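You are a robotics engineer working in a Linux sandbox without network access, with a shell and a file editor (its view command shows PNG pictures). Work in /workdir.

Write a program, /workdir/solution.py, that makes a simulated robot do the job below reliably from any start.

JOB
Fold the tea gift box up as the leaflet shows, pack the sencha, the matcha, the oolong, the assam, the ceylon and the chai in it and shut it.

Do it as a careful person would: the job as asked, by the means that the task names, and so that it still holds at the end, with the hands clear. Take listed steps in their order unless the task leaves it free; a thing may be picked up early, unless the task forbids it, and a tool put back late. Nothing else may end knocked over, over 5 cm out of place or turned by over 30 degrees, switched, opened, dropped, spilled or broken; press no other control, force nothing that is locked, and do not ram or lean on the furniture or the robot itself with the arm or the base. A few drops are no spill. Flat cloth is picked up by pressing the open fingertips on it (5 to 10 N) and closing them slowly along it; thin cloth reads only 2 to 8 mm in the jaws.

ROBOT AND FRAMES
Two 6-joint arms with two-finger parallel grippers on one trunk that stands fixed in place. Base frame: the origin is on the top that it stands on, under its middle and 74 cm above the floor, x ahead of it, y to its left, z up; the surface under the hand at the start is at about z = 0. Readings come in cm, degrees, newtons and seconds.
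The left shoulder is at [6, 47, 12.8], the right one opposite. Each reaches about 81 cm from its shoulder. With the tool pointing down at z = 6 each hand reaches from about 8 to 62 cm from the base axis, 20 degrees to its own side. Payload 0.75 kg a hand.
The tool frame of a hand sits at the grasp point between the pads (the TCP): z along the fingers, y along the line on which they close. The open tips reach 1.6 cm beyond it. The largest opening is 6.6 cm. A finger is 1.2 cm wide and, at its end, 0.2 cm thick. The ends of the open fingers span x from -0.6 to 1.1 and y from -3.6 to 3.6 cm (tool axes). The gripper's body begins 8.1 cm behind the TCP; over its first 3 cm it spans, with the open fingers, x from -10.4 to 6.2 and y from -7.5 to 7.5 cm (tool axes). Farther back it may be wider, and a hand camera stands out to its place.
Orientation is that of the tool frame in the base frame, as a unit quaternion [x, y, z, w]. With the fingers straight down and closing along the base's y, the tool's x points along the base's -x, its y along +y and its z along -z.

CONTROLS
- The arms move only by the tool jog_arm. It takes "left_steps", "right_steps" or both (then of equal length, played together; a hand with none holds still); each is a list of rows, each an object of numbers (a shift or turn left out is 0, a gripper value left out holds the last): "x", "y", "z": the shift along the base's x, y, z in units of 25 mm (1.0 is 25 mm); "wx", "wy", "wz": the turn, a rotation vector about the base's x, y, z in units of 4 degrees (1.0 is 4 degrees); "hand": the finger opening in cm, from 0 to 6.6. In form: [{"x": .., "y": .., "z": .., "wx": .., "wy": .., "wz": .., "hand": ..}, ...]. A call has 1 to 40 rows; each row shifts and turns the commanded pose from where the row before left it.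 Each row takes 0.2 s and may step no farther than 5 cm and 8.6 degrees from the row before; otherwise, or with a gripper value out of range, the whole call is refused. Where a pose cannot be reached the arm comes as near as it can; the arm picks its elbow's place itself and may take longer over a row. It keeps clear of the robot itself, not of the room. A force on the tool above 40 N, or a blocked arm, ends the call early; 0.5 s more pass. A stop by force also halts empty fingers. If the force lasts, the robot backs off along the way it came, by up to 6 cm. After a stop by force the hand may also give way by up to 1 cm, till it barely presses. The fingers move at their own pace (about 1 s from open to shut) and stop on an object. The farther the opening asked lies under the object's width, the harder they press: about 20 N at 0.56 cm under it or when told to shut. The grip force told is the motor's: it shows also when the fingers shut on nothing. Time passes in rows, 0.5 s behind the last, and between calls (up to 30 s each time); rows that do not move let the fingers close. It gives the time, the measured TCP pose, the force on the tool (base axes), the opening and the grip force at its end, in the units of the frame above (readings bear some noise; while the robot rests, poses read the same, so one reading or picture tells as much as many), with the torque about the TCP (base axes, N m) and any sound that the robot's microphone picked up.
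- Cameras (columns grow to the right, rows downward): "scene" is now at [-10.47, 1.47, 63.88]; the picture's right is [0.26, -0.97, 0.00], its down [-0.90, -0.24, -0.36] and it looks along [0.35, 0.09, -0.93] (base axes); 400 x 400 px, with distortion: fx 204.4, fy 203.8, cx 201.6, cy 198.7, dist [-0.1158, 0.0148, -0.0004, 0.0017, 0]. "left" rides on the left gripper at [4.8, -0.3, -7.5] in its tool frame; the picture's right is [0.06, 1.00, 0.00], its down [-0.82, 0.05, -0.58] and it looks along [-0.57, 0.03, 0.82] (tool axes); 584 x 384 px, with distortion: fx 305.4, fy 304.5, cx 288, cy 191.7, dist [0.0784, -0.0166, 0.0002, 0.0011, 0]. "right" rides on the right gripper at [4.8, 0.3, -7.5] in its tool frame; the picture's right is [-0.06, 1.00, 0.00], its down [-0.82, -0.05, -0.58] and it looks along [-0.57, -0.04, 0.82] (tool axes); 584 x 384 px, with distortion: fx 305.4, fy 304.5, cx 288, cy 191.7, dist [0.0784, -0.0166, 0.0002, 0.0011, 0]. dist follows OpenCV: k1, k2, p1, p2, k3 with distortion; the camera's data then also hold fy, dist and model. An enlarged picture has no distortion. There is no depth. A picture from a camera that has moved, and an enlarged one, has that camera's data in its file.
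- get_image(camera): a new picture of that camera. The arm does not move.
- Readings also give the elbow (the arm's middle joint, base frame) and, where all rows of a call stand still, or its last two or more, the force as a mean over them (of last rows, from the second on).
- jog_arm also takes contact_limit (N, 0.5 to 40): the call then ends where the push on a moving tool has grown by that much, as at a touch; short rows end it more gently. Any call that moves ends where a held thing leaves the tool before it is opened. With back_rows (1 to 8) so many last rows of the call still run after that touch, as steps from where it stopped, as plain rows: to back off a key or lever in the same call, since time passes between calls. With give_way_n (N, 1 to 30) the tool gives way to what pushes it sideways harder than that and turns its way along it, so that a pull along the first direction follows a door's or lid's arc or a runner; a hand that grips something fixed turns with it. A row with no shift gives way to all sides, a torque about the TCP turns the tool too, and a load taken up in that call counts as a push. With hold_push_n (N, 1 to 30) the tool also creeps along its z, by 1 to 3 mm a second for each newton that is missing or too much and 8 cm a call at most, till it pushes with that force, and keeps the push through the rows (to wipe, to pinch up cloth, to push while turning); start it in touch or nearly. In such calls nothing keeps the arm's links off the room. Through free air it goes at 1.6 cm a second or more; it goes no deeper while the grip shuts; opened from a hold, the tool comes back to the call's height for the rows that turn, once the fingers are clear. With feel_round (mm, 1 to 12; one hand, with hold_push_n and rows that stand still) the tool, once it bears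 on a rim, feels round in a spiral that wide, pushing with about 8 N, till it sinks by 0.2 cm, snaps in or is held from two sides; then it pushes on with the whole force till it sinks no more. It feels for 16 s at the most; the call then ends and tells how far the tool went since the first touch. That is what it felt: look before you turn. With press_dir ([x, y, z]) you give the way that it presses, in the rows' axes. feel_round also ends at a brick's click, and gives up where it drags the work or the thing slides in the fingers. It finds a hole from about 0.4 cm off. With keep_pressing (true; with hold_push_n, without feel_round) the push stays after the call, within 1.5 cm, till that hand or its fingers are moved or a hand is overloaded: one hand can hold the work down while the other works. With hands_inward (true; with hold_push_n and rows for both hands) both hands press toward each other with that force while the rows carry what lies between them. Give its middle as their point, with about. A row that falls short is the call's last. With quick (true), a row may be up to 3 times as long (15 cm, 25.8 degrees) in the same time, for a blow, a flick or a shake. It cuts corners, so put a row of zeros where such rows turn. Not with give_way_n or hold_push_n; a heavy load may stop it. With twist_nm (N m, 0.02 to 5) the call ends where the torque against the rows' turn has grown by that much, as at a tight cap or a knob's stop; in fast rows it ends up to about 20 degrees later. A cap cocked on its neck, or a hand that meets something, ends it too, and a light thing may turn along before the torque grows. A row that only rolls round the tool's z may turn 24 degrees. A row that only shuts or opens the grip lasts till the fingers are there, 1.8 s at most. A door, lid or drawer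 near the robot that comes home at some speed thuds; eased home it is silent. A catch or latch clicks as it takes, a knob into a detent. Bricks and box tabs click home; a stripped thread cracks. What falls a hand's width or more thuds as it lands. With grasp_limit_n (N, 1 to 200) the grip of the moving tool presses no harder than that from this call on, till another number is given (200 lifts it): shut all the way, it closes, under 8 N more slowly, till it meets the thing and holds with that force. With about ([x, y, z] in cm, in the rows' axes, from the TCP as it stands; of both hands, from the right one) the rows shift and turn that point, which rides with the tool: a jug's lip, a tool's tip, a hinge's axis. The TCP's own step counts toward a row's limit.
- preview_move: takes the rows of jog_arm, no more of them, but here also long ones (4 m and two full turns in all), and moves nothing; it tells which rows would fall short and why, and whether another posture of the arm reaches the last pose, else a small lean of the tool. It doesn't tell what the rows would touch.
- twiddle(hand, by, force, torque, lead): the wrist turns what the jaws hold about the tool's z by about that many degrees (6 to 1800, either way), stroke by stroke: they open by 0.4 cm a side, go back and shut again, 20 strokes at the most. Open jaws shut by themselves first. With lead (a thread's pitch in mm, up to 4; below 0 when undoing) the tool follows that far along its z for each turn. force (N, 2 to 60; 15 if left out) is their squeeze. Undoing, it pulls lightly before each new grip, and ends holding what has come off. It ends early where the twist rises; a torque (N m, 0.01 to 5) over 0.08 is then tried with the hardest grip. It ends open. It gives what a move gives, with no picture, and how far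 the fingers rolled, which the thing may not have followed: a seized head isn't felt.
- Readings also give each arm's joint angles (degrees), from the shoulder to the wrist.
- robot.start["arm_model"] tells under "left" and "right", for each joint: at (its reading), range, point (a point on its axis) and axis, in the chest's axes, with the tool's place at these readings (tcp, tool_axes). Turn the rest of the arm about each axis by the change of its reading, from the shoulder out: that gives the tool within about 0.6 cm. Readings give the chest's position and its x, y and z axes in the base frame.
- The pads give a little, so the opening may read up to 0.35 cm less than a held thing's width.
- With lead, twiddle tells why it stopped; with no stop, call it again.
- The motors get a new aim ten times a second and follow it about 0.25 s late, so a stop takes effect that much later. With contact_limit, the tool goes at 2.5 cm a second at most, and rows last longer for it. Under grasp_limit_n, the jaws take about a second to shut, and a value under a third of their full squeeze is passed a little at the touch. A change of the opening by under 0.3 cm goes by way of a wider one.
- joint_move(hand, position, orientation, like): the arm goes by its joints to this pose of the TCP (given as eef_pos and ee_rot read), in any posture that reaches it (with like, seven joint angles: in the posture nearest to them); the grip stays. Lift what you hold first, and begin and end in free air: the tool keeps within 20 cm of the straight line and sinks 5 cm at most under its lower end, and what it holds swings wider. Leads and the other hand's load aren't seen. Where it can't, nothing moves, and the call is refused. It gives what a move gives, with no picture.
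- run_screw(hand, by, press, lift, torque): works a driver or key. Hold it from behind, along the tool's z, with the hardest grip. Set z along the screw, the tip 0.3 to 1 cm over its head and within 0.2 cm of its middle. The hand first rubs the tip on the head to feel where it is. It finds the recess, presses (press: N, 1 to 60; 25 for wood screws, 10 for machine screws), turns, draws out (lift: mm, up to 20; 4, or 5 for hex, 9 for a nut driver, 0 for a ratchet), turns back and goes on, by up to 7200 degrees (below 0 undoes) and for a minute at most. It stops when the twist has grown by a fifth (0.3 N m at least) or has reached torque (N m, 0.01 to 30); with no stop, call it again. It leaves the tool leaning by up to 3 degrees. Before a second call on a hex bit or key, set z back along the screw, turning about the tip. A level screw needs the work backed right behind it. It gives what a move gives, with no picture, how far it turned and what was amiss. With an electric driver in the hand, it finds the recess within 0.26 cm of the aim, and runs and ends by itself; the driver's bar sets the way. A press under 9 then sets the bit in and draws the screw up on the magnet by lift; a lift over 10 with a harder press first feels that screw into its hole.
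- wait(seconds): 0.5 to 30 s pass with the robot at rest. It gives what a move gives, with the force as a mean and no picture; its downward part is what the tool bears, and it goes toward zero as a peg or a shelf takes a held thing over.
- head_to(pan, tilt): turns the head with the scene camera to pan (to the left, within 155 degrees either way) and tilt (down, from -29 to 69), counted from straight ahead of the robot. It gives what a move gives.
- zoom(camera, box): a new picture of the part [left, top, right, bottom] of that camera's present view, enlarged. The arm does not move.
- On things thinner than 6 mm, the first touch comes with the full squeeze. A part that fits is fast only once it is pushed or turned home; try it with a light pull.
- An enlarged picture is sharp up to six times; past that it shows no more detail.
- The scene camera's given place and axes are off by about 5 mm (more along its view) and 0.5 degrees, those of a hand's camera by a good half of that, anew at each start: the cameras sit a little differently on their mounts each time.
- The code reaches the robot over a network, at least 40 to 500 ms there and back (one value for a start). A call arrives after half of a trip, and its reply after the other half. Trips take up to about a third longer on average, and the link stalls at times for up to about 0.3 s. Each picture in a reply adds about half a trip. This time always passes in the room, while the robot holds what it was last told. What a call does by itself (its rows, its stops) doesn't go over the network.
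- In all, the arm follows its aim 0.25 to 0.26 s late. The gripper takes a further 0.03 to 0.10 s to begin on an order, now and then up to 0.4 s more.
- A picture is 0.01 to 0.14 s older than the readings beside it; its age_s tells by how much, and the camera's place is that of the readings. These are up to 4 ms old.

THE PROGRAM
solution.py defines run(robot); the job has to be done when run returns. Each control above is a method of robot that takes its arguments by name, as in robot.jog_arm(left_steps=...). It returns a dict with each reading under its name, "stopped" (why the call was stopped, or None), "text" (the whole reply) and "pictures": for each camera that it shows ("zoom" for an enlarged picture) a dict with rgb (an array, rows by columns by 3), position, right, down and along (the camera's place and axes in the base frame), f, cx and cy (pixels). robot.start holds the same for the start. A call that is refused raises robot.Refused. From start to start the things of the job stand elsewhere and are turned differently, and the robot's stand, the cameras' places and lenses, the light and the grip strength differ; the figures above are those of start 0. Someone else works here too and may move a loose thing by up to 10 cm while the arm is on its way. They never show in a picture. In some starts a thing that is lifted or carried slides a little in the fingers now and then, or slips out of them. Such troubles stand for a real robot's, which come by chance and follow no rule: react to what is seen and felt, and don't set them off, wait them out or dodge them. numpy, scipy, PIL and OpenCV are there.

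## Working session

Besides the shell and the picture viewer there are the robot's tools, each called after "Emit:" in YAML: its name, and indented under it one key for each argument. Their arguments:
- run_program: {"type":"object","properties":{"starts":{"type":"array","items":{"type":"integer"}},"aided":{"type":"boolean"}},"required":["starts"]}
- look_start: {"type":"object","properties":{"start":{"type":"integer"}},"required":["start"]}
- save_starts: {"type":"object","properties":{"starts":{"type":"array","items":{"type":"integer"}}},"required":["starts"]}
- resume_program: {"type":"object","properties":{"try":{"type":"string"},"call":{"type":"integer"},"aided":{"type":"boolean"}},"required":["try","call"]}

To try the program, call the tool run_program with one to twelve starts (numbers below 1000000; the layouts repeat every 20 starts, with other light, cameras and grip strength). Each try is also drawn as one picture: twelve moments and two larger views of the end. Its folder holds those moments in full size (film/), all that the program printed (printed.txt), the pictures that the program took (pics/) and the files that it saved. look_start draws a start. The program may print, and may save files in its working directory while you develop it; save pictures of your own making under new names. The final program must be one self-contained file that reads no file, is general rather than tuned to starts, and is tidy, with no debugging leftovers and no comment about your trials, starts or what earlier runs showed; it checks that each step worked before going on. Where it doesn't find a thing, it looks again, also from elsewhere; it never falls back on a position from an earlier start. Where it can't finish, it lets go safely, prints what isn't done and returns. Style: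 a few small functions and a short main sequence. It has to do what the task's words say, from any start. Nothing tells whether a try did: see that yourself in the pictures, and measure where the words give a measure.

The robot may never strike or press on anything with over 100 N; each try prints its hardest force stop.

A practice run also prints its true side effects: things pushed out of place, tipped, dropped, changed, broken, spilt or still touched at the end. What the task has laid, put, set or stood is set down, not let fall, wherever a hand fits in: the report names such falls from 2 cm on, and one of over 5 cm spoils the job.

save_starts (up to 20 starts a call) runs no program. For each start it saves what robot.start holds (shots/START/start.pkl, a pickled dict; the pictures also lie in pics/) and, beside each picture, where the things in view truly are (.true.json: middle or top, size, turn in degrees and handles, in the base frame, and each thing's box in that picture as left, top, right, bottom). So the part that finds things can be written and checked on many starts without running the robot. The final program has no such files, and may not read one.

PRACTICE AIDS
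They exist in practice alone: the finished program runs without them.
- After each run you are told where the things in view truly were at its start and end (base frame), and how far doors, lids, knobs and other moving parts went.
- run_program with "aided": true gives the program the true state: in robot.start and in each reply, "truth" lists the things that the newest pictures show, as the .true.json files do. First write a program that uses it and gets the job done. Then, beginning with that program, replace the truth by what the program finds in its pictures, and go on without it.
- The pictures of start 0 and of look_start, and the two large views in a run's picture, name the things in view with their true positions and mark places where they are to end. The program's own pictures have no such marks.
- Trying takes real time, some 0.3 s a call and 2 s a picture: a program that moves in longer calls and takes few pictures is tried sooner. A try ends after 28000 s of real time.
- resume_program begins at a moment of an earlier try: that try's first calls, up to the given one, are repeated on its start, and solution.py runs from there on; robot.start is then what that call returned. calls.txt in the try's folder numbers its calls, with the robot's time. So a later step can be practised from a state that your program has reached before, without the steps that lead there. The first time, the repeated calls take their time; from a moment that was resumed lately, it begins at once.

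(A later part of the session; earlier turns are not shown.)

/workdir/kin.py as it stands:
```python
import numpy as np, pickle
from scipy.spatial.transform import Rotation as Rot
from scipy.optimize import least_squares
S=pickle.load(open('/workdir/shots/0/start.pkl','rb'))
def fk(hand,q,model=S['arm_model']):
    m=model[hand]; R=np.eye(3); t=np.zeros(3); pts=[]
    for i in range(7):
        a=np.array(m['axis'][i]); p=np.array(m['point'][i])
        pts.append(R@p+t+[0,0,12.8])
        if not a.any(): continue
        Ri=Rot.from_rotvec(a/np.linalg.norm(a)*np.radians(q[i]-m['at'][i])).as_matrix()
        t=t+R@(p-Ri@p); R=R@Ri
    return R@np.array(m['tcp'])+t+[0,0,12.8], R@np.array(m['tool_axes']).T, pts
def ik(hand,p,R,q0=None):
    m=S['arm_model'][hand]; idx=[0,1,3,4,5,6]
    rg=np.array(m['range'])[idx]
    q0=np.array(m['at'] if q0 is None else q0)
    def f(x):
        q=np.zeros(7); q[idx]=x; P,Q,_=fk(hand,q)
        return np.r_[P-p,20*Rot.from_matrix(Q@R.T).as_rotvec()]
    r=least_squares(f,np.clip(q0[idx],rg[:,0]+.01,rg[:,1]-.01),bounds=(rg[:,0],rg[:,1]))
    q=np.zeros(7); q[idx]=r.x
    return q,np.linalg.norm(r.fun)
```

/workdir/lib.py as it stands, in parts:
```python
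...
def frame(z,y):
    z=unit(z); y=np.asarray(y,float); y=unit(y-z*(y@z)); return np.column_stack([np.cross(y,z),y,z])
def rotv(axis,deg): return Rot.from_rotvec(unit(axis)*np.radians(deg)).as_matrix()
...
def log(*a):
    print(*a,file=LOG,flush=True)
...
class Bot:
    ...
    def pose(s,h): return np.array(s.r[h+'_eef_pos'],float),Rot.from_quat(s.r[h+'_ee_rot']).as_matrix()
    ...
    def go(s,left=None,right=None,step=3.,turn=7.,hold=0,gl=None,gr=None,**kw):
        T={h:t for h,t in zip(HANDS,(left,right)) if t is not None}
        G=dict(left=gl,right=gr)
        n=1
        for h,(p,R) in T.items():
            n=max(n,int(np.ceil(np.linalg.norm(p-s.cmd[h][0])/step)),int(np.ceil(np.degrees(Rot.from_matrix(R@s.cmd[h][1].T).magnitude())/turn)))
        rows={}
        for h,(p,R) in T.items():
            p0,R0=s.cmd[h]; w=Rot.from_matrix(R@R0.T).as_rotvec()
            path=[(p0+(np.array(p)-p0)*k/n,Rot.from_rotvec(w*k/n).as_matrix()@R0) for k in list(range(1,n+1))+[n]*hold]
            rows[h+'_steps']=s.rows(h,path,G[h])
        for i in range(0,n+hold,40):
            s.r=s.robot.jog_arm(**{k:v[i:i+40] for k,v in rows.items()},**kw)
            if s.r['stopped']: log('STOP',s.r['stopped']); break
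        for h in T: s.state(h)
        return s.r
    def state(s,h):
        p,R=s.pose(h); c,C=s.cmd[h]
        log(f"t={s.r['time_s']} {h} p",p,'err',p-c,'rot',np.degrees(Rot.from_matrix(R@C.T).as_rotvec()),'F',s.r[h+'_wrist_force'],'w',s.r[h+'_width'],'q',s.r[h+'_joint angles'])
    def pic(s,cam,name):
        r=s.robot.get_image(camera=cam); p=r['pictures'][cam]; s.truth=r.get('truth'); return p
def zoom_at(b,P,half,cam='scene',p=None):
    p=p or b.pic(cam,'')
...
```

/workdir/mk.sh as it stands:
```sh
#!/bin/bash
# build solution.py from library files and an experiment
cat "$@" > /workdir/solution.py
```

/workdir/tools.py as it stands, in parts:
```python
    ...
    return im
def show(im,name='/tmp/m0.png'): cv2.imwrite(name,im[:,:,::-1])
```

```bash
cd /workdir; cat > mont.py <<'EOF'
import sys,cv2,glob,numpy as np
# usage: mont.py RUN cols height name... (numbers or globs)
run=sorted(glob.glob(f'/workdir/runs/{int(sys.argv[1]):03d}_*' if sys.argv[1].isdigit() else '/workdir/runs/'+sys.argv[1]+'*'))[0]
cols=int(sys.argv[2]); H=int(sys.argv[3]); fs=[]
for a in sys.argv[4:]:
    if a.isdigit(): fs+=sorted(glob.glob(f'{run}/pics/{int(a):03d}_*.png'))
    else: fs+=sorted(glob.glob(f'{run}/{a}'))
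ims=[]
for f in fs:
    im=cv2.imread(f); im=cv2.resize(im,None,fx=H/im.shape[0],fy=H/im.shape[0],interpolation=cv2.INTER_CUBIC if H>im.shape[0] else cv2.INTER_AREA)
    im=(255*(im/255.)**0.7).astype(np.uint8)
    cv2.putText(im,f.split('/')[-1][:-4],(4,16),0,0.55,(0,255,255),1); ims.append(im)
rows=[np.hstack(ims[i:i+cols]) for i in range(0,len(ims),cols)]
W=max(r.shape[1] for r in rows)
cv2.imwrite('/tmp/m0.png',np.vstack([np.pad(r,((0,0),(0,W-r.shape[1]),(0,0))) for r in rows]))
print(len(ims),'pics')
EOF
cut -c1-220 runs/003_start0/log.txt; ls runs/003_start0/pics/*.png | xargs -n1 basename | tr '\n' ' '; python3 mont.py 3 3 450 5 6 7 8 9 11 12 13
```

```text
t=2.6 left p [22.01 30.07 18.06] err [0.01 0.07 0.06] rot [ 0.46  0.34 -0.11] F [3.0, -3.8, 2.1] w 6.59 q [46.8, -22.8, 0.0, 121.8, -0.1, 81.5, 46.6]
t=2.6 right p [ 24.81 -25.44  18.11] err [-0.19 -0.44  0.11] rot [-0.92  0.23 -0.11] F [-3.9, -3.2, -2.2] w 6.59 q [49.2, -12.4, 0.0, 112.6, -0.4, 80.6, 49.4]
time_s: 2.6
left_eef_pos: [22.01, 30.07, 18.06]
left_ee_rot: [0.001, 1.0, 0.004, -0.003]
left_wrist_force: [3.0, -3.8, 2.1]
left_torque: [0.07, 0.14, 0.01]
left_width: 6.59
left_grasp_force: 0.0
left_joint angles: [46.8, -22.8, 0.0, 121.8, -0.1, 81.5, 46.6]
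left_elbow: [1.81, 51.5, 42.78]
right_eef_pos: [24.81, -25.44, 18.11]
right_ee_rot: [0.001, 1.0, -0.008, -0.002]
right_wrist_force: [-3.9, -3.2, -2.2]
right_torque: [-0.11, 0.16, -0.01]
right_width: 6.59
right_grasp_force: 0.1
right_joint angles: [49.2, -12.4, 0.0, 112.6, -0.4, 80.6, 49.4]
right_elbow: [5.57, -47.51, 43.38]
left joints allow a turn about the tool's z of: [220.0, -120.0]
right joints allow a turn about the tool's z of: [120.0, -220.0]
chest position: [0.0, 0.01, 12.8]
chest axes: [[1.0, 0.0, 0.0], [0.0, 1.0, 0.0], [0.0, 0.0, 1.0]]
head pan, tilt: [14.8, 68.8]
dict_keys(['stopped', 'text', 'time_s', 'left_eef_pos', 'left_ee_rot', 'left_wrist_force', 'left_torque', 'left_width', 'left_grasp_force', 'left_joint angles', 'left_elbow', 'right_eef_pos', 'right_ee_rot', 'right_wrist
t=4.3 left p [21.99 30.09 18.03] err [-0.01  0.09  0.03] rot [ 0.57  0.34 -0.11] F [2.2, -2.3, 1.8] w 6.59 q [46.8, -22.8, 0.0, 121.9, -0.1, 81.5, 46.6]
t=4.3 right p [ 24.85 -25.37  18.12] err [-0.15 -0.37  0.12] rot [-0.92  0.11 -0.23] F [-1.7, -3.0, -1.0] w 6.59 q [49.3, -12.3, 0.0, 112.5, -0.4, 80.6, 49.5]
t=8.4 left p [17.99 18.02 14.11] err [-0.01  0.02  0.11] rot [-0.23  0.03 -0.36] F [-1.0, 0.0, 0.9] w 6.59 q [50.8, -24.9, 0.0, 143.5, 51.6, 35.2, -76.2]
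t=8.4 right p [ 15.01 -11.94  14.33] err [0.01 0.06 0.33] rot [ 0.84  0.11 -0.04] F [0.5, 0.3, 2.8] w 6.59 q [66.4, -17.6, 0.0, 137.5, 45.9, 23.6, -60.3]
t=13.8 left p [35.53 30.    9.93] err [-0.47  0.   -0.07] rot [-0.51  0.95 -0.04] F [-4.2, -0.9, 0.1] w 6.59 q [5.3, 1.0, 0.0, 127.7, 54.1, 61.3, -116.2]
t=13.8 right p [ 14.96 -11.94  14.29] err [-0.04  0.06  0.29] rot [0.95 0.15 0.06] F [-0.3, 0.7, 1.7] w 0.0 q [66.5, -17.6, 0.0, 137.6, 46.7, 23.4, -61.1]
[{'name': 'tea gift box', 'centre': [16.6, 12.4, 0.2], 'size': [16.3, 13.3, 0.3], 'yaw': -92.0, 'tilt': 0, 'foot_top_z': [0.0, 0.3]}, {'name': 'sencha', 'centre': [3.8, 29.4, 1.0], 'size': [3.8, 3.8, 1.9], 'yaw': -82.0, 
t=16.6 left p [35.54 30.01  9.93] err [-0.46  0.01 -0.27] rot [-0.41  1.08 -0.36] F [-3.6, -0.2, -1.2] w 6.59 q [5.3, 1.2, 0.0, 127.5, 53.9, 61.6, -116.2]
t=17.7 left p [35.65 30.01 10.09] err [-0.35  0.01 -0.31] rot [-0.41  1.08 -0.36] F [-3.6, 0.6, -1.2] w 6.59 q [5.3, 1.2, 0.0, 127.1, 53.8, 61.7, -115.8]
t=18.9 left p [35.6  30.01 10.09] err [-0.4   0.01 -0.51] rot [-0.41  1.38 -0.48] F [-1.9, -0.5, -2.6] w 6.59 q [5.3, 1.2, 0.0, 127.0, 53.6, 62.0, -115.6]
t=19.9 left p [35.66 30.   10.2 ] err [-0.34  0.   -0.6 ] rot [-0.44  1.47 -0.26] F [0.0, 0.1, -4.0] w 6.59 q [5.3, 1.2, 0.0, 126.8, 53.4, 62.2, -115.1]
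t=21.0 left p [35.68 30.   10.22] err [-0.32  0.   -0.38] rot [-0.44  1.26 -0.35] F [1.1, -0.1, -2.5] w 6.59 q [5.3, 1.1, 0.0, 126.8, 53.4, 62.2, -115.2]
t=22.1 left p [35.7  30.01 10.22] err [-0.3   0.01 -0.18] rot [-0.41  1.17 -0.57] F [0.4, -0.3, 1.3] w 6.59 q [5.3, 1.1, 0.0, 126.7, 53.4, 62.2, -115.5]
t=23.3 left p [35.73 30.02 10.22] err [-0.27  0.02  0.02] rot [-0.41  0.74 -0.75] F [0.7, 0.1, 1.8] w 6.59 q [5.3, 1.1, 0.0, 126.8, 53.5, 62.0, -116.0]
t=24.4 left p [35.81 30.   10.13] err [-0.19  0.    0.13] rot [-0.41  0.59 -0.68] F [-0.2, 1.0, 2.5] w 6.59 q [5.2, 1.3, 0.0, 126.8, 53.7, 61.8, -116.3]
t=25.4 left p [35.62 30.04  9.96] err [-0.18  0.04 -0.04] rot [-0.36  0.85 -0.7 ] F [1.9, -0.3, 1.1] w 6.59 q [5.2, 1.4, 0.0, 127.2, 53.8, 61.7, -116.4]
t=26.5 left p [35.32 30.06  9.69] err [-0.28  0.06 -0.31] rot [-0.41  1.47 -0.69] F [5.8, 0.7, -1.1] w 6.59 q [5.2, 1.3, 0.0, 127.8, 53.8, 61.7, -116.5]
t=27.7 left p [35.2  30.08  9.61] err [-0.2   0.08 -0.39] rot [-0.44  1.5  -0.62] F [4.8, -0.4, -1.4] w 6.59 q [5.2, 1.3, 0.0, 128.0, 53.9, 61.5, -116.6]
t=28.8 left p [35.06 30.08  9.61] err [-0.14  0.08 -0.39] rot [-0.41  1.53 -0.55] F [6.4, 0.5, -0.9] w 6.59 q [5.2, 1.0, 0.0, 128.4, 54.0, 61.5, -116.6]
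t=29.9 left p [35.03 30.08  9.63] err [-0.37  0.08 -0.37] rot [-0.44  1.41 -0.41] F [2.1, 0.2, -0.9] w 6.59 q [5.2, 0.9, 0.0, 128.5, 54.0, 61.5, -116.6]
t=31.0 left p [35.07 30.08  9.66] err [-0.53  0.08 -0.34] rot [-0.41  1.38 -0.48] F [-2.3, 0.0, -1.3] w 6.59 q [5.2, 0.9, 0.0, 128.4, 54.0, 61.4, -116.6]
t=32.1 left p [35.28 30.06  9.83] err [-0.52  0.06 -0.17] rot [-0.41  1.02 -0.51] F [-4.4, 0.6, 0.8] w 6.59 q [5.2, 0.9, 0.0, 128.0, 54.0, 61.4, -116.6]
t=33.2 left p [35.51 30.03  9.87] err [-0.49  0.03 -0.13] rot [-0.41  0.87 -0.45] F [-4.0, 0.6, -0.1] w 6.59 q [5.2, 1.2, 0.0, 127.6, 54.0, 61.4, -116.6]
t=34.3 left p [35.57 30.11  9.82] err [-0.43 -0.09 -0.18] rot [-0.41  0.93 -0.3 ] F [-4.5, -0.1, -0.5] w 6.59 q [5.1, 1.3, 0.0, 127.5, 54.0, 61.5, -116.6]
t=35.4 left p [35.61 30.34  9.83] err [-0.39 -0.06 -0.17] rot [-0.51  1.04 -0.25] F [-3.1, -0.6, 0.1] w 6.59 q [4.7, 1.3, 0.0, 127.5, 53.8, 61.8, -116.7]
t=36.5 left p [35.68 30.51  9.84] err [-0.32 -0.09 -0.16] rot [-0.59  0.75 -0.31] F [-2.4, 0.1, -0.1] w 6.59 q [4.3, 1.4, 0.0, 127.5, 53.8, 61.9, -117.1]
t=37.6 left p [35.67 30.68  9.8 ] err [-0.33 -0.12 -0.2 ] rot [-0.41  0.93 -0.3 ] F [-1.2, -0.1, -0.6] w 6.59 q [4.0, 1.4, 0.0, 127.5, 53.6, 62.1, -117.1]
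t=38.7 left p [35.67 30.68  9.81] err [-0.33  0.08 -0.19] rot [-0.44  0.9  -0.37] F [-3.0, 0.4, 0.4] w 6.59 q [4.0, 1.4, 0.0, 127.4, 53.6, 62.2, -117.1]
t=39.8 left p [35.61 30.52  9.88] err [-0.39  0.12 -0.12] rot [-0.41  1.02 -0.51] F [-2.2, 0.3, 0.6] w 6.59 q [4.3, 1.4, 0.0, 127.4, 53.6, 62.2, -117.0]
t=40.8 left p [35.56 30.37  9.85] err [-0.44  0.17 -0.15] rot [-0.44  0.99 -0.58] F [-2.1, 1.0, 0.2] w 6.59 q [4.6, 1.4, 0.0, 127.4, 53.6, 62.1, -116.8]
t=42.0 left p [35.59 30.15  9.85] err [-0.41  0.15 -0.15] rot [-0.41  0.81 -0.6 ] F [-2.3, 1.4, 1.5] w 6.59 q [5.0, 1.4, 0.0, 127.4, 53.8, 61.7, -116.7]
000_left.png 000_right.png 000_scene.png 005_left.png 006_right.png 007_scene.png 008_zoom.png 009_zoom.png 011_left.png 012_right.png 013_scene.png 8 pics
```

View /tmp/m0.png

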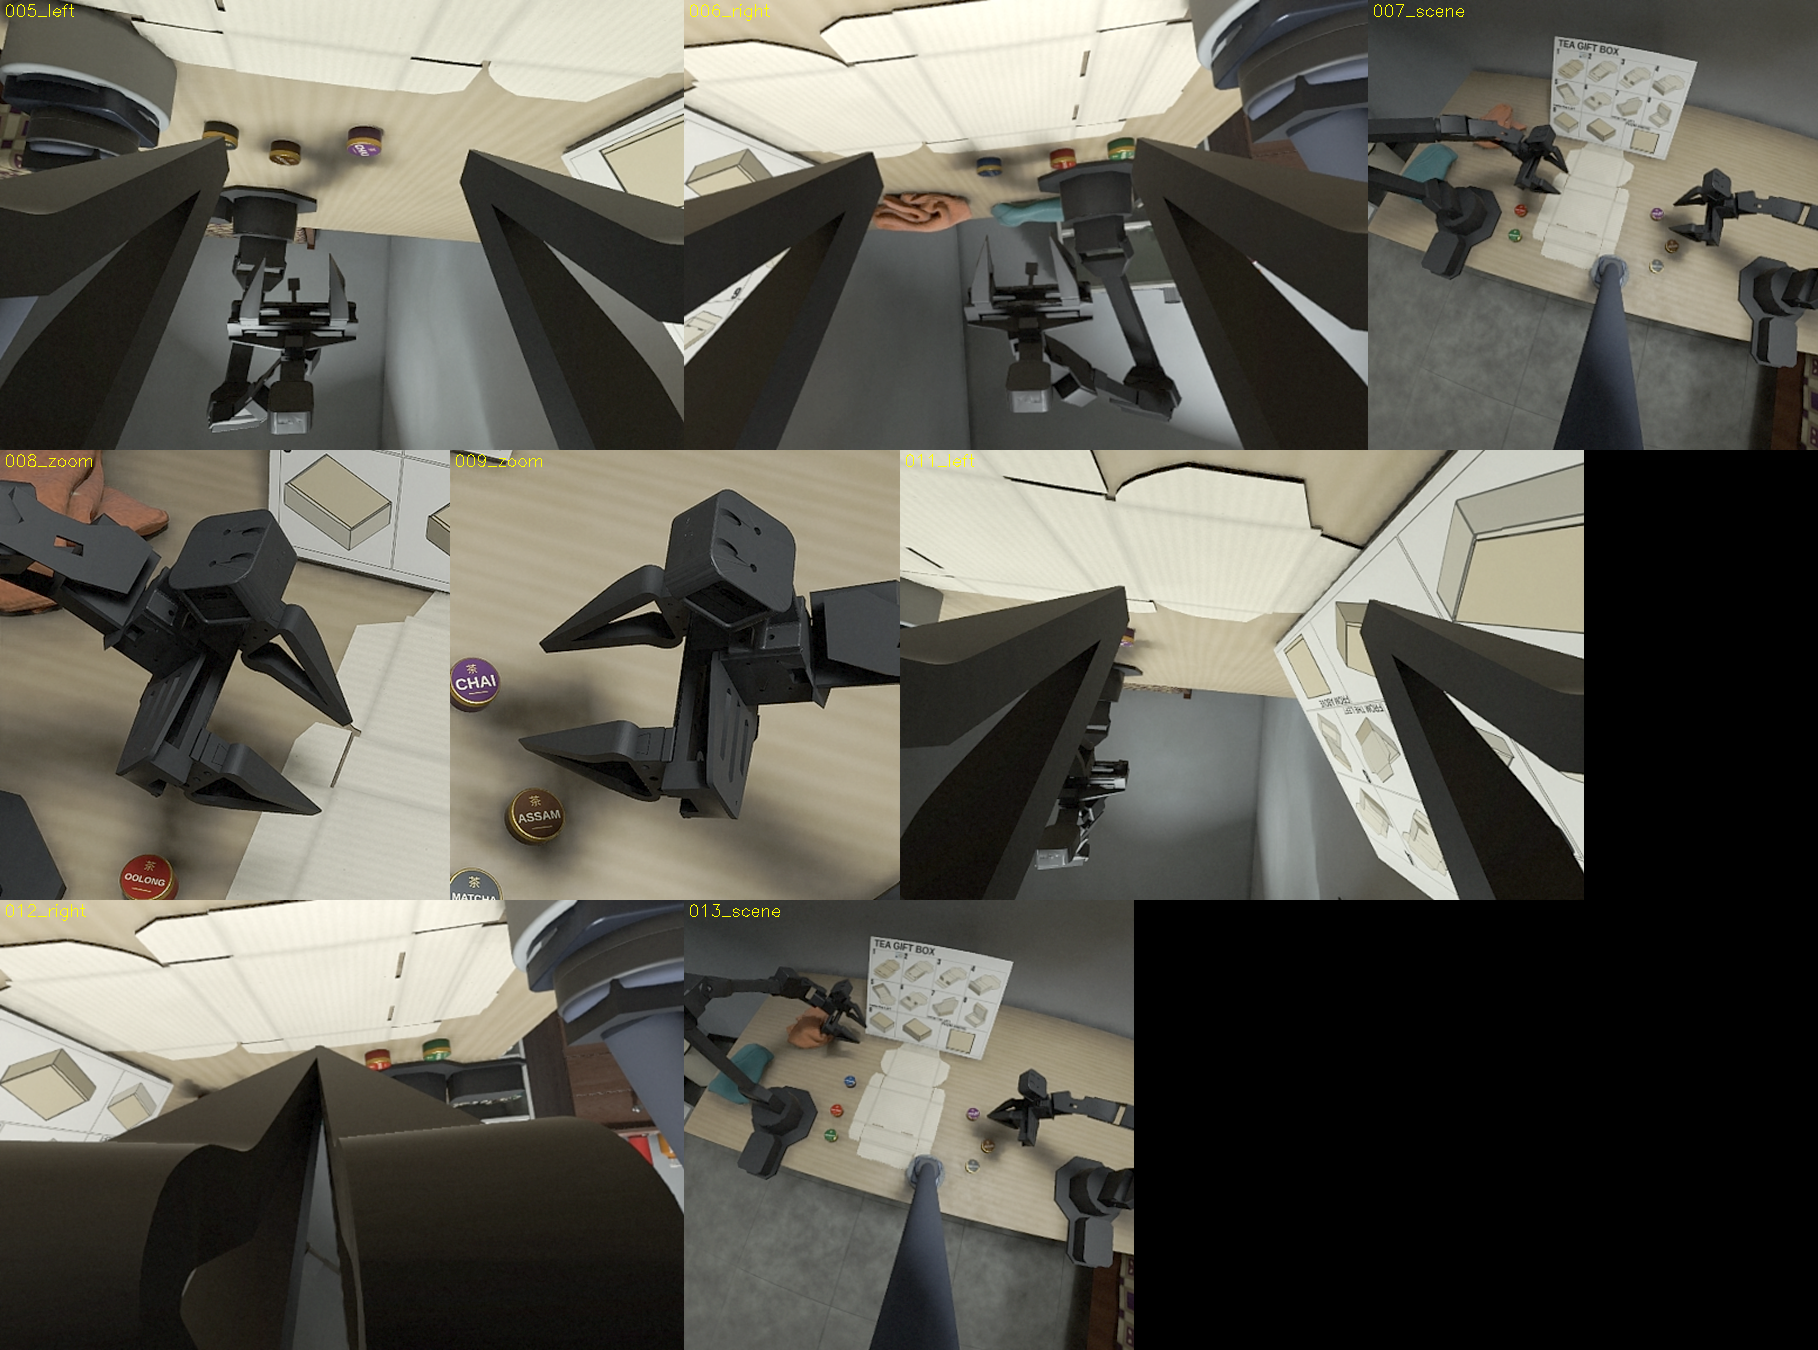

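```bash
cd /workdir && cat >> lib.py <<'EOF'
def tcp_for(tip,R,y=0.):
    # TCP position so that the finger end (offset y along tool y) is at tip
    return np.asarray(tip,float)-R@np.array([0.25,y,1.6])
def angles(b):
    out={}
    for t in b.truth or []:
        if 'now' in t: out[t['name'][13:]]=t['now']
        elif t['name']=='tea gift box': out['box']=(t['centre'],t['yaw'],t['tilt'])
    return out
def boxframe(truth):
    t=[t for t in truth if t['name']=='tea gift box'][0]
    return np.array([*t['centre'][:2],0.]),rotv([0,0,1],t['yaw']+90)
EOF
cat > e2.py <<'EOF'
def run(robot):
    b=Bot(robot)
    c,B=boxframe(robot.start['truth'])
    W=lambda *p: c+B@np.array(p,float)
    RR=B@frame([0,1,-1.],[-1,0,0])
    RL=B@frame([0,-1,-1.],[0,1,-1])
    b.go(left=(tcp_for(W(0,14,8),RL,3.3),RL),right=(tcp_for(W(0,-4,8),RR),RR),gr=0)
    b.go(left=(tcp_for(W(0,14,1.5),RL,3.3),RL),right=(tcp_for(W(0,-4,1.5),RR),RR),step=1.5,hold=2)
    p=b.pic('scene',''); b.pic('left','')
    for z in (0.5,0,-0.5,-1.0):
        b.go(left=(tcp_for(W(0,14,z),RL,3.3),RL),right=(tcp_for(W(0,-4,z),RR),RR),step=.3,hold=2)
    b.go(left=(tcp_for(W(0,14,-0.5),RL,3.3),RL))
    zoom_at(b,W(0,12,2),34,p=p); b.pic('left',''); log(angles(b))
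    for y in (13,12,11.3,10.5):
        b.go(left=(tcp_for(W(0,y,-0.5),RL,3.3),RL),step=.3,hold=2)
        b.pic('left',''); log(angles(b))
    zoom_at(b,W(0,12,2),34,p=p)
    for y,z in ((10.5,0.3),(10.5,1),(10,2),(9,2.5)):
        b.go(left=(tcp_for(W(0,y,z),RL,3.3),RL),step=.3,hold=2)
        b.pic('left',''); log(angles(b))
    zoom_at(b,W(0,12,2),34,p=p)
EOF
./mk.sh lib.py e2.py; python3 -c "
from kin import *
from lib import *
RR=frame([0,1,-1.],[-1,0,0]);RL=frame([0,-1,-1.],[0,1,-1])
for h,p,R in (('left',[17,26,3],RL),('right',[17,8,1],RR)):
    print(ik(h,np.array(p),R), R[:,0])
"
```

```text
(array([ 31.97, -14.2 ,   0.  , 165.16,  88.43,  36.91, -46.67]), np.float64(1.2355284554022459e-10)) [-1.  0. -0.]
(array([ 74.94,  30.61,   0.  , 102.41,  74.21,  11.  , -84.75]), np.float64(3.931270694021961e-14)) [-0.   -0.71 -0.71]
```

Emit:
run_program:
  starts: [1]
  aided: true

```text
start 1: the program ran to its end; ended at 41 s after 29 calls; force stops 2, the hardest at 44 N; side effects: tea box is still touched; picture: runs/004_start1/film.png
truly, at the start (base frame, cm): tea gift box middle [16.7, 9.0, 0.2], turned -87.0 degrees; sencha middle [6.4, 29.3, 1.0], turned -135.0 degrees; tea gift box inside top [16.9, 9.0, 0.3], turned -87.0 degrees; matcha middle [4.8, -11.7, 1.0], turned -106.0 degrees; oolong middle [15.0, 28.7, 1.0], turned -110.0 degrees; assam middle [11.3, -13.6, 1.0], turned -99.0 degrees; ceylon middle [24.8, 28.7, 1.0], turned -88.0 degrees; chai middle [21.3, -14.9, 1.0], turned -101.0 degrees; orange t-shirt middle [41.0, 52.3, 2.2], its own corners (two of the hem, then the upper outer ends) [[38.7, 57.3, 0.3], [41.6, 51.9, 0.2], [34.8, 49.1, 0.1], [52.5, 56.7, 0.2]], the middle of its top edge [44.5, 47.8, 0.2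], 22% lying open; tea gift box left lid wing middle [33.8, 19.3, 0.2], turned to 0.0 degrees (shut 90.0, open 0.0); tea gift box left back ear middle [25.0, 19.9, 0.2], turned to 0.0 degrees (shut 90.0, open 0.0); tea gift box left side middle [16.1, 19.4, 0.2], turned to -0.0 degrees (shut 90.0, open 0.0); tea gift box lid middle [34.0, 9.9, 0.2], turned to 0.0 degrees (shut 90.0, open 0.0); box leaflet middle [52.8, 10.9, 13.4], turned -87.0 degrees; tea gift box lid flap middle [41.9, 10.4, 0.2], turned to -0.1 degrees (shut 90.0, open 0.0); tea gift box back wall middle [25.6, 9.5, 0.2], turned to 0.0 degrees (shut 90.0, open 0.0)
truly, at the end (base frame, cm): tea gift box middle [16.9, 8.3, 0.2], turned -86.0 degrees; sencha middle [6.4, 29.3, 1.0], turned -135.0 degrees; tea gift box inside top [17.0, 8.3, 0.3], turned -86.0 degrees; matcha middle [4.8, -11.7, 1.0], turned -106.0 degrees; oolong middle [14.9, 28.3, 1.0], turned -110.0 degrees; assam middle [11.3, -13.6, 1.0], turned -99.0 degrees; ceylon middle [24.8, 28.7, 1.0], turned -88.0 degrees; chai middle [21.3, -14.9, 1.0], turned -101.0 degrees; tea gift box left side middle [16.1, 18.6, 0.2], turned to -0.0 degrees (shut 90.0, open 0.0); tea gift box right side middle [17.7, -2.1, 0.2], turned to 0.0 degrees (shut 90.0, open 0.0); tea gift box front wall middle [8.0, 7.6, 0.2], turned to 0.0 degrees (shut 90.0, open 0.0); tea gift box left back ear middle [24.9, 19.3, 0.2], turned to 0.1 degrees (shut 90.0, open 0.0); tea gift box back wall middle [25.8, 8.9, 0.2], turned to 0.0 degrees (shut 90.0, open 0.0); tea gift box right front ear middle [8.5, -2.8, 0.2], turned to 0.0 degrees (shut 90.0, open 0.0); tea gift box wall top middle [5.4, 7.4, 0.2], turned to -0.0 degrees (shut 90.0, open 0.0);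 tea gift box left front ear middle [6.9, 17.9, 0.2], turned to 0.0 degrees (shut 90.0, open 0.0)
truly, parts that move: tea gift box left lid wing turns from 90 (shut) to 0 (open) degrees: 0 at the start, 0 to 0 on the way, 0 at the end; tea gift box left back ear turns from 90 (shut) to 0 (open) degrees: 0 at the start, 0 to 0.1 on the way, 0.1 at the end; tea gift box left side turns from 90 (shut) to 0 (open) degrees: -0 at the start, -0 to 0.1 on the way, -0 at the end; tea gift box lid turns from 90 (shut) to 0 (open) degrees: 0 at the start, 0 to 0 on the way, 0 at the end; tea gift box lid flap turns from 90 (shut) to 0 (open) degrees: -0.1 at the start, -0.1 to -0.1 on the way, -0.1 at the end; tea gift box back wall turns from 90 (shut) to 0 (open) degrees: 0 at the start, 0 to 0 on the way, 0 at the end; tea gift box right side turns from 90 (shut) to 0 (open) degrees: -0 at the start, -0 to -0 on the way, 0 at the end; tea gift box front wall turns from 90 (shut) to 0 (open) degrees: -0 at the start, -0 to -0 on the way, 0 at the end
```

```bash
cd /workdir; cut -c1-200 runs/004_start1/log.txt;  python3 mont.py 4 4 380 'pics/0[0-9][1-9]*.png' 'pics/0[1-9]0*.png'
```

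```text
t=4.6 left p [16.48 21.89 11.76] err [0.2 0.1 0.3] rot [ 0.09 -0.3   0.47] F [0.1, 0.5, 3.6] w 6.61 q [49.0, -32.6, 0.0, 153.4, 53.2, 32.3, 12.8]
t=4.6 right p [16.79  3.67  8.73] err [-0.17 -0.38 -0.58] rot [-0.11  0.35  0.39] F [-1.6, -5.9, 0.9] w 0.0 q [72.3, 15.7, 0.0, 109.2, 51.3, 19.3, -64.8]
t=7.0 left p [16.4  21.77  5.32] err [ 0.12 -0.02  0.36] rot [-0.17 -0.43  0.77] F [1.7, -0.3, 2.5] w 6.61 q [49.6, -18.3, 0.0, 160.7, 93.3, 24.9, -31.5]
t=7.0 right p [16.93  4.08  3.01] err [-0.03  0.03  0.2 ] rot [0.87 0.33 0.28] F [0.8, 0.6, 1.8] w 0.0 q [72.2, 23.2, 0.0, 111.5, 84.6, 15.2, -99.4]
t=10.5 left p [16.49 21.81  4.28] err [0.21 0.02 0.32] rot [ 0.05 -0.63  0.86] F [0.5, -1.0, 2.6] w 6.61 q [49.6, -15.3, 0.0, 161.4, 101.0, 25.1, -40.1]
t=10.5 right p [16.94  4.    1.99] err [-0.02 -0.05  0.18] rot [0.87 0.33 0.28] F [-0.1, 1.5, 2.5] w 0.0 q [72.2, 24.6, 0.0, 111.9, 91.0, 15.2, -106.0]
t=12.3 left p [16.55 21.65  4.04] err [ 0.27 -0.14  0.58] rot [-0.43 -0.26  1.2 ] F [0.3, -1.4, 8.2] w 6.54 q [49.6, -14.0, 0.0, 161.5, 104.8, 25.7, -43.7]
t=12.3 right p [16.95  4.06  1.77] err [-0.01  0.01  0.46] rot [1.23 0.34 0.29] F [0.5, 0.5, 5.2] w 0.0 q [72.1, 24.9, 0.0, 112.0, 93.7, 15.2, -108.7]
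t=14.1 left p [16.66 21.33  3.96] err [ 0.38 -0.46  1.  ] rot [-1.57  0.42  2.02] F [-2.7, 1.0, 18.5] w 6.42 q [49.8, -12.7, 0.0, 161.6, 109.3, 26.6, -47.0]
t=14.1 right p [17.03  4.2   1.74] err [0.07 0.15 0.93] rot [1.85 0.16 0.12] F [-0.3, -1.4, 9.0] w 0.0 q [72.1, 25.2, 0.0, 112.0, 97.0, 15.2, -112.0]
t=15.8 left p [16.71 21.02  3.89] err [ 0.43 -0.77  1.43] rot [-2.34  0.47  2.49] F [-3.3, 1.3, 25.5] w 6.35 q [50.1, -11.7, 0.0, 161.6, 113.1, 27.3, -50.2]
t=15.8 right p [17.07  4.33  1.71] err [0.11 0.28 1.4 ] rot [ 2.18  0.05 -0.02] F [-1.1, -3.3, 13.6] w 0.0 q [72.1, 25.4, 0.0, 112.0, 99.4, 15.3, -114.4]
t=16.9 left p [16.58 21.23  3.92] err [ 0.3  -0.56  0.96] rot [-1.71 -0.25  1.3 ] F [2.4, -3.6, 11.7] w 6.38 q [50.1, -12.4, 0.0, 161.6, 110.4, 26.8, -48.9]
{'box': ([16.7, 9.0, 0.2], -87.0, 0), 'left side': 0.0, 'right side': 0.0, 'front wall': 0.0, 'left back ear': 0.0, 'right front ear': 0.0, 'left front ear': 0.0, 'back wall': 0.0, 'wall top': -0.0}
t=20.5 left p [16.45 20.66  3.71] err [ 0.12 -0.13  0.75] rot [-1.06  0.26  1.59] F [-1.9, 1.5, 12.2] w 6.46 q [52.0, -11.3, 0.0, 160.7, 112.0, 25.6, -48.5]
{'box': ([16.7, 9.0, 0.2], -87.0, 0), 'left side': 0.0, 'right side': 0.0, 'left back ear': 0.0, 'front wall': 0.0, 'left front ear': -0.0, 'right front ear': 0.0, 'back wall': 0.0, 'wall top': -0.0}
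STOP stopped in row 6 (left hand): the force on the tool passed its limit at 44 N (the readings are from after the stop); the commanded pose is now the measured one
t=23.3 left p [16.44 20.32  3.61] err [0.06 0.52 0.65] rot [-0.85  0.36  1.81] F [-1.2, -0.9, 2.0] w 6.54 q [53.0, -10.7, 0.0, 160.2, 113.1, 24.9, -48.7]
{'box': ([16.7, 9.0, 0.2], -87.0, 0), 'left side': 0.1, 'right side': 0.0, 'left back ear': 0.1, 'front wall': 0.0, 'left front ear': 0.0, 'right front ear': 0.0, 'back wall': 0.0, 'wall top': -0.0, '
t=26.0 left p [16.49 19.94  3.64] err [0.07 0.84 0.68] rot [-0.7   0.34  2.06] F [-1.8, 8.2, 6.3] w 6.57 q [53.9, -10.3, 0.0, 159.6, 114.3, 24.2, -48.8]
{'box': ([16.8, 8.6, 0.2], -86.0, 0), 'left side': -0.0, 'right side': 0.0, 'front wall': 0.0, 'left back ear': 0.1, 'left front ear': 0.0, 'right front ear': 0.0, 'back wall': -0.0, 'wall top': -0.0,
STOP stopped in row 4 (left hand): the force on the tool passed its limit at 40 N (the readings are from after the stop); the commanded pose is now the measured one
t=28.2 left p [16.55 19.65  3.64] err [0.09 1.35 0.68] rot [-0.86  0.68  2.29] F [-0.6, -2.2, 0.4] w 6.54 q [54.4, -9.7, 0.0, 159.1, 115.1, 24.1, -49.0]
{'box': ([16.9, 8.3, 0.2], -86.0, 0), 'left side': -0.0, 'right side': 0.0, 'front wall': 0.0, 'left back ear': 0.1, 'left front ear': 0.0, 'back wall': -0.0, 'right front ear': 0.0, 'wall top': -0.0,
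t=31.5 left p [16.3  19.94  4.04] err [-0.16  1.64  0.28] rot [-0.25  1.16  2.22] F [0.1, -0.4, -3.3] w 6.61 q [54.3, -11.7, 0.0, 159.0, 108.5, 23.2, -41.9]
{'box': ([16.9, 8.3, 0.2], -86.0, 0), 'left side': -0.0, 'right side': 0.0, 'front wall': 0.0, 'left back ear': 0.1, 'left front ear': 0.0, 'back wall': -0.0, 'right front ear': 0.0, 'wall top': -0.0}
t=34.1 left p [16.28 20.04  4.61] err [-0.18  1.74  0.15] rot [-0.11  1.27  2.18] F [-0.8, -0.1, -3.0] w 6.61 q [54.2, -13.5, 0.0, 158.7, 103.3, 22.6, -36.3]
{'box': ([16.9, 8.3, 0.2], -86.0, 0), 'left side': -0.0, 'right side': 0.0, 'front wall': 0.0, 'left back ear': 0.1, 'back wall': 0.0, 'left front ear': 0.0, 'right front ear': 0.0, 'wall top': -0.0}
t=36.9 left p [16.38 19.55  5.6 ] err [-0.11  1.75  0.14] rot [-0.11  1.3   2.54] F [1.7, 0.8, -3.5] w 6.61 q [55.0, -15.4, 0.0, 157.2, 96.3, 21.4, -27.7]
{'box': ([16.9, 8.3, 0.2], -86.0, 0), 'left side': -0.0, 'right side': 0.0, 'front wall': 0.0, 'left back ear': 0.1, 'back wall': 0.0, 'right front ear': 0.0, 'wall top': -0.0, 'left front ear': 0.0}
t=39.8 left p [16.53 18.4   6.44] err [-0.01  1.6   0.48] rot [-0.61  0.92  2.57] F [-1.8, 3.6, -0.4] w 6.61 q [56.8, -15.3, 0.0, 155.1, 94.4, 20.1, -24.3]
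{'box': ([16.9, 8.3, 0.2], -86.0, 0), 'left side': -0.0, 'right side': 0.0, 'front wall': 0.0, 'left back ear': 0.1, 'back wall': 0.0, 'right front ear': 0.0, 'wall top': -0.0, 'left front ear': 0.0}
14 pics
```

View /tmp/m0.png

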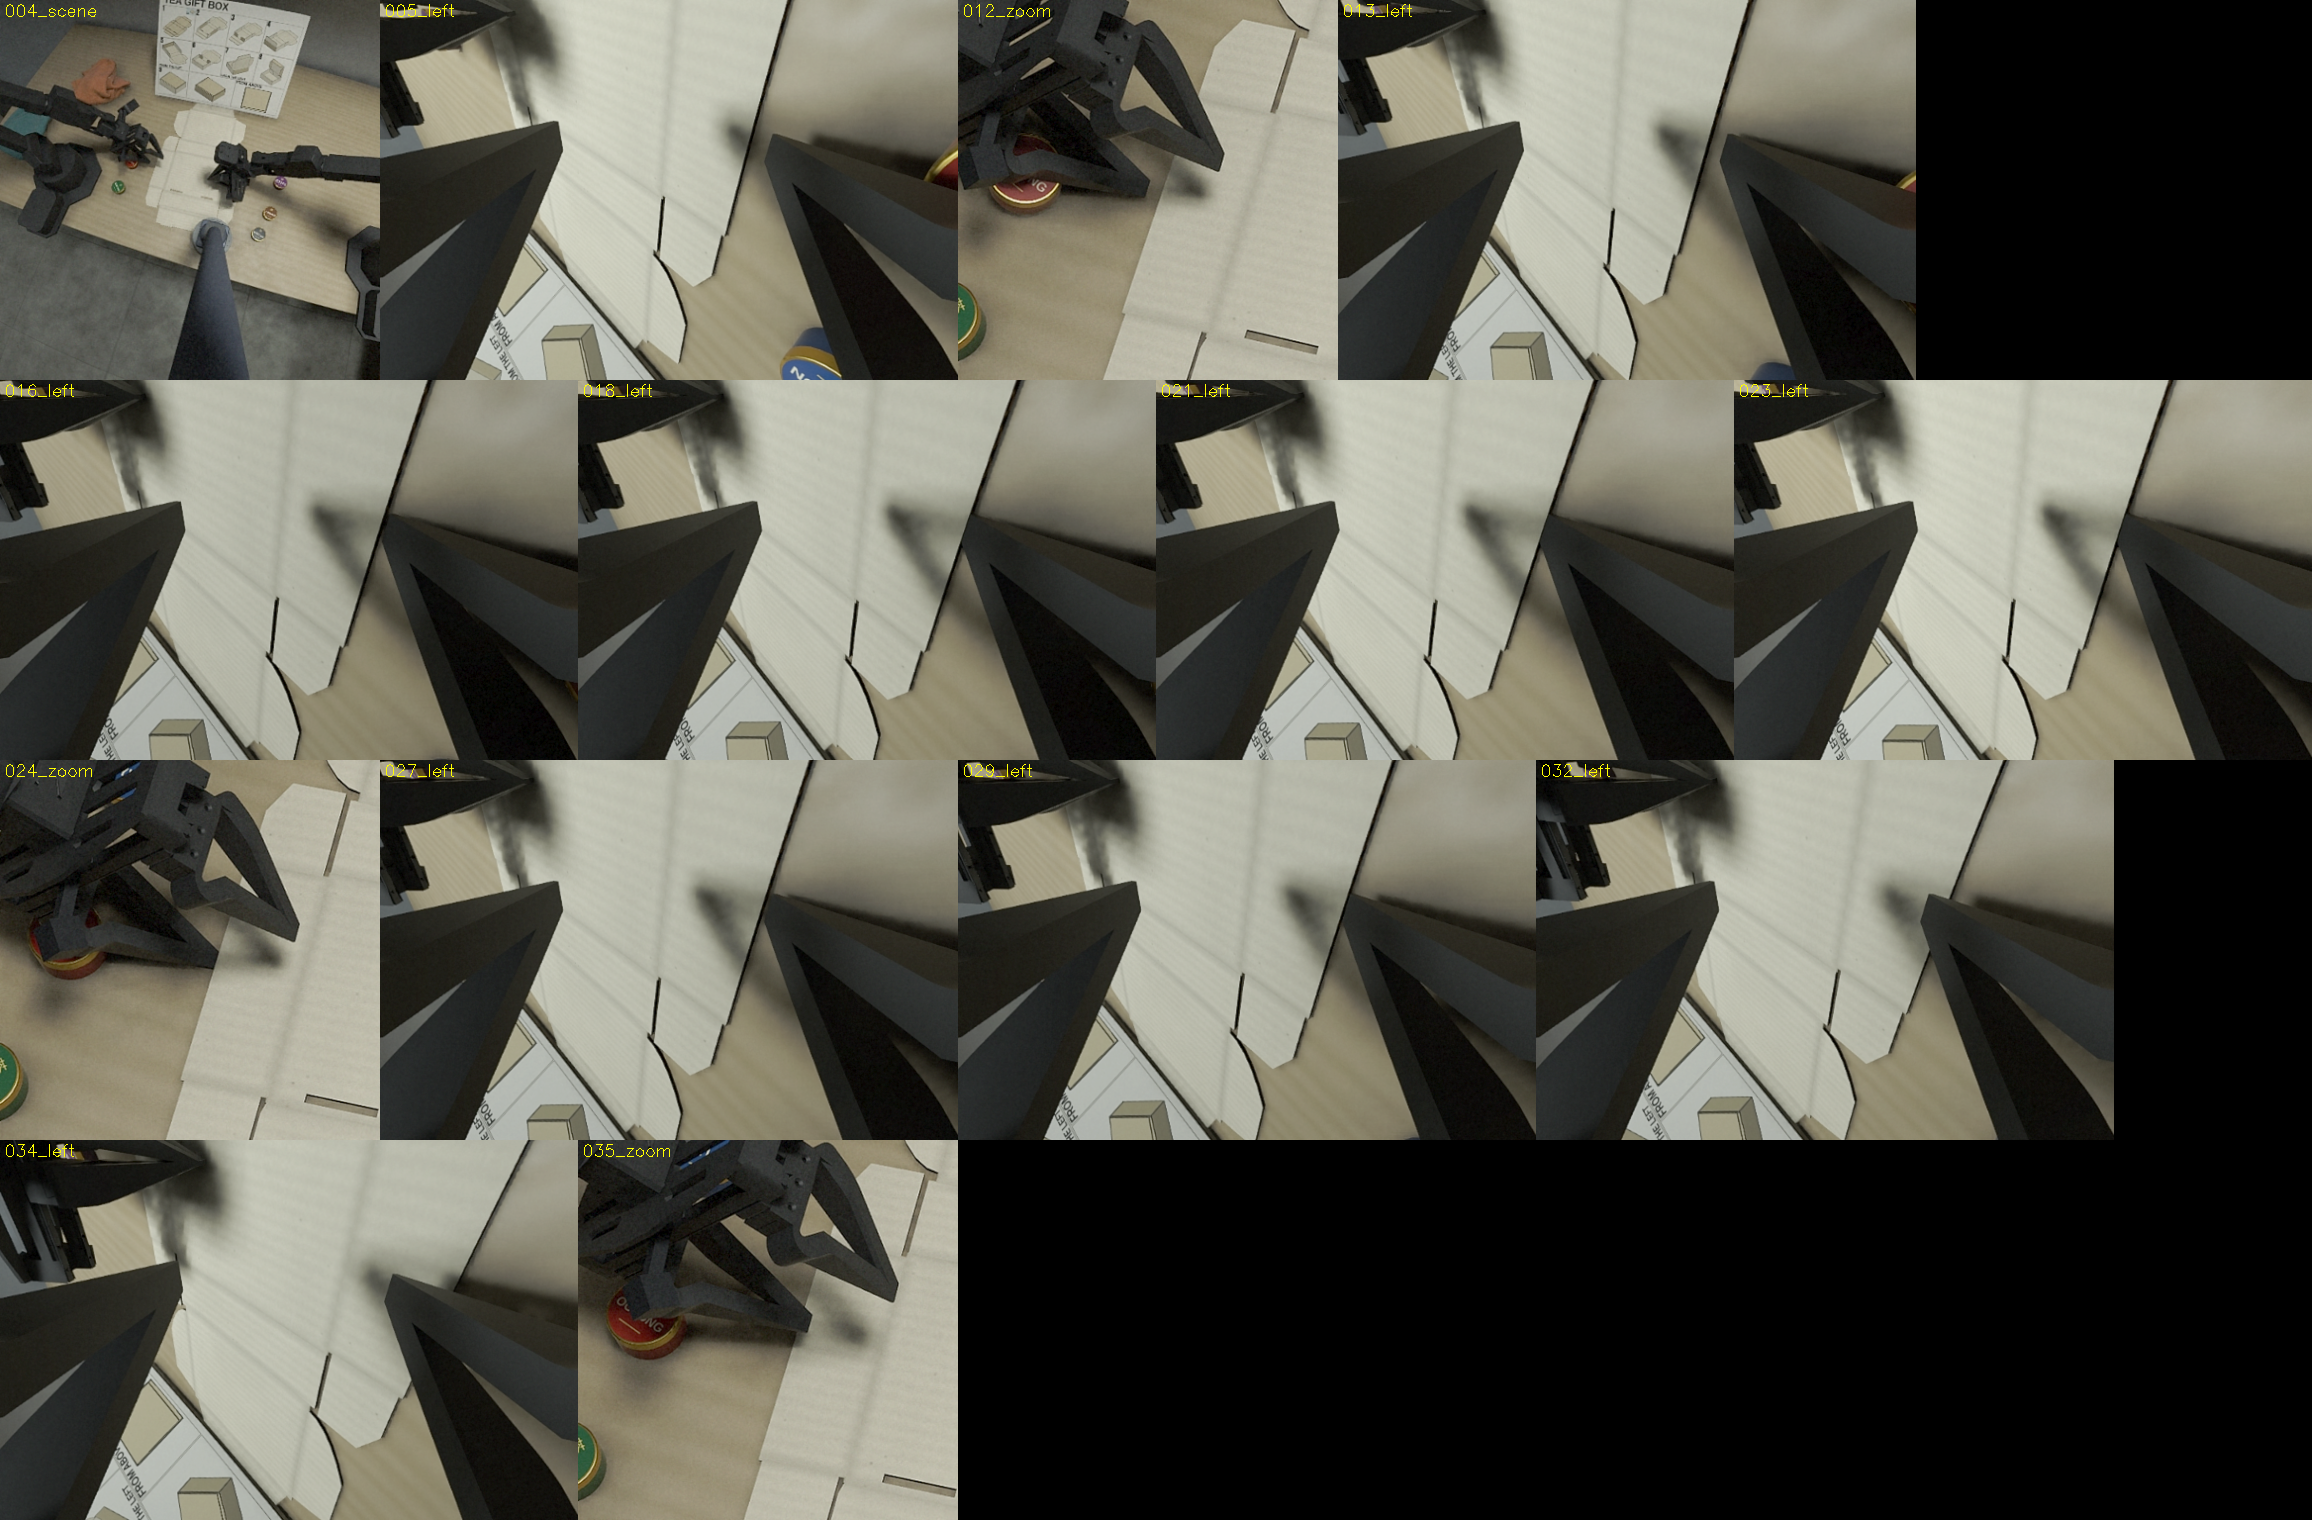

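```bash
cd /workdir && python3 - <<'EOF'
s=open('lib.py').read()
s=s.replace("""            if s.r['stopped']: log('STOP',s.r['stopped']); break
""","""            if s.r['stopped']:
                log('STOP',s.r['stopped'])
                if 'now the measured' in s.r['stopped']:
                    for h in T: s.cmd[h]=s.pose(h)
                break
        extra=[l for l in s.r['text'].split('\\n') if not l.startswith(('time_s','left','right','chest','head','stopped'))]
        if extra: log(extra)
""")
s=s.replace("""'err',p-c,'rot',np.degrees(Rot.from_matrix(R@C.T).as_rotvec()),'F',s.r[h+'_wrist_force'],'w',s.r[h+'_width'],'q',s.r[h+'_joint angles'])""","""'err',p-c,'F',s.r[h+'_wrist_force'],'w',s.r[h+'_width'],s.r[h+'_grasp_force'])""")
s=s.replace("""out[t['name'][13:]]=t['now']""","""out[''.join(w[0] for w in t['name'][13:].split()).upper()]=t['now']""")
s=s.replace("""    return out
def boxframe""","""    return ' '.join(f'{k}={v}' for k,v in sorted(out.items()) if v!=0)
def boxframe""")
open('lib.py','w').write(s)
EOF
cat > e2.py <<'EOF'
def run(robot):
    b=Bot(robot)
    c,B=boxframe(robot.start['truth'])
    W=lambda *p: c+B@np.array(p,float)
    RR=B@frame([0,1,-1.],[-1,0,0])
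    a=np.radians(20)
    RL=B@frame([0,-np.sin(a),-np.cos(a)],[0,1,0])
    L=lambda y,z:(tcp_for(W(0,y,z),RL,3.3),RL)
    b.go(left=L(13.5,8),right=(tcp_for(W(0,-3,8),RR),RR),gr=0)
    b.go(left=L(13.5,1.5),right=(tcp_for(W(0,-3,1.5),RR),RR),step=1.5,hold=2)
    p=b.pic('scene','')
    b.go(left=L(13.5,-0.3),right=(tcp_for(W(0,-3,-1),RR),RR),step=.3,hold=2)
    b.go(left=L(12.,-0.3),step=.1,contact_limit=5)
    log(b.r['text'][:300])
    b.pic('left',''); log(angles(b))
    b.go(left=b.cmd['left'],gl=0,grasp_limit_n=6,hold=4)
    b.pic('left',''); log(angles(b))
    for dy,dz in ((0,1),(0,1),(-.5,1),(-1,.5),(-1,0),(-1,0),(-1,0)):
        b.go(left=(b.cmd['left'][0]+B@[0,dy,dz],RL),step=.3,hold=1)
        b.pic('left',''); log(angles(b))
    zoom_at(b,W(0,8,2),40,p=p)
    b.go(left=(b.cmd['left'][0]+B@[0,0,8],RL),step=1,hold=1,gl=6.6)
    zoom_at(b,W(0,8,2),40,p=p); log(angles(b))
    robot.wait(seconds=10)
    zoom_at(b,W(0,8,2),40,p=p); log(angles(b))
EOF
./mk.sh lib.py e2.py
```

```text
(no output)
```

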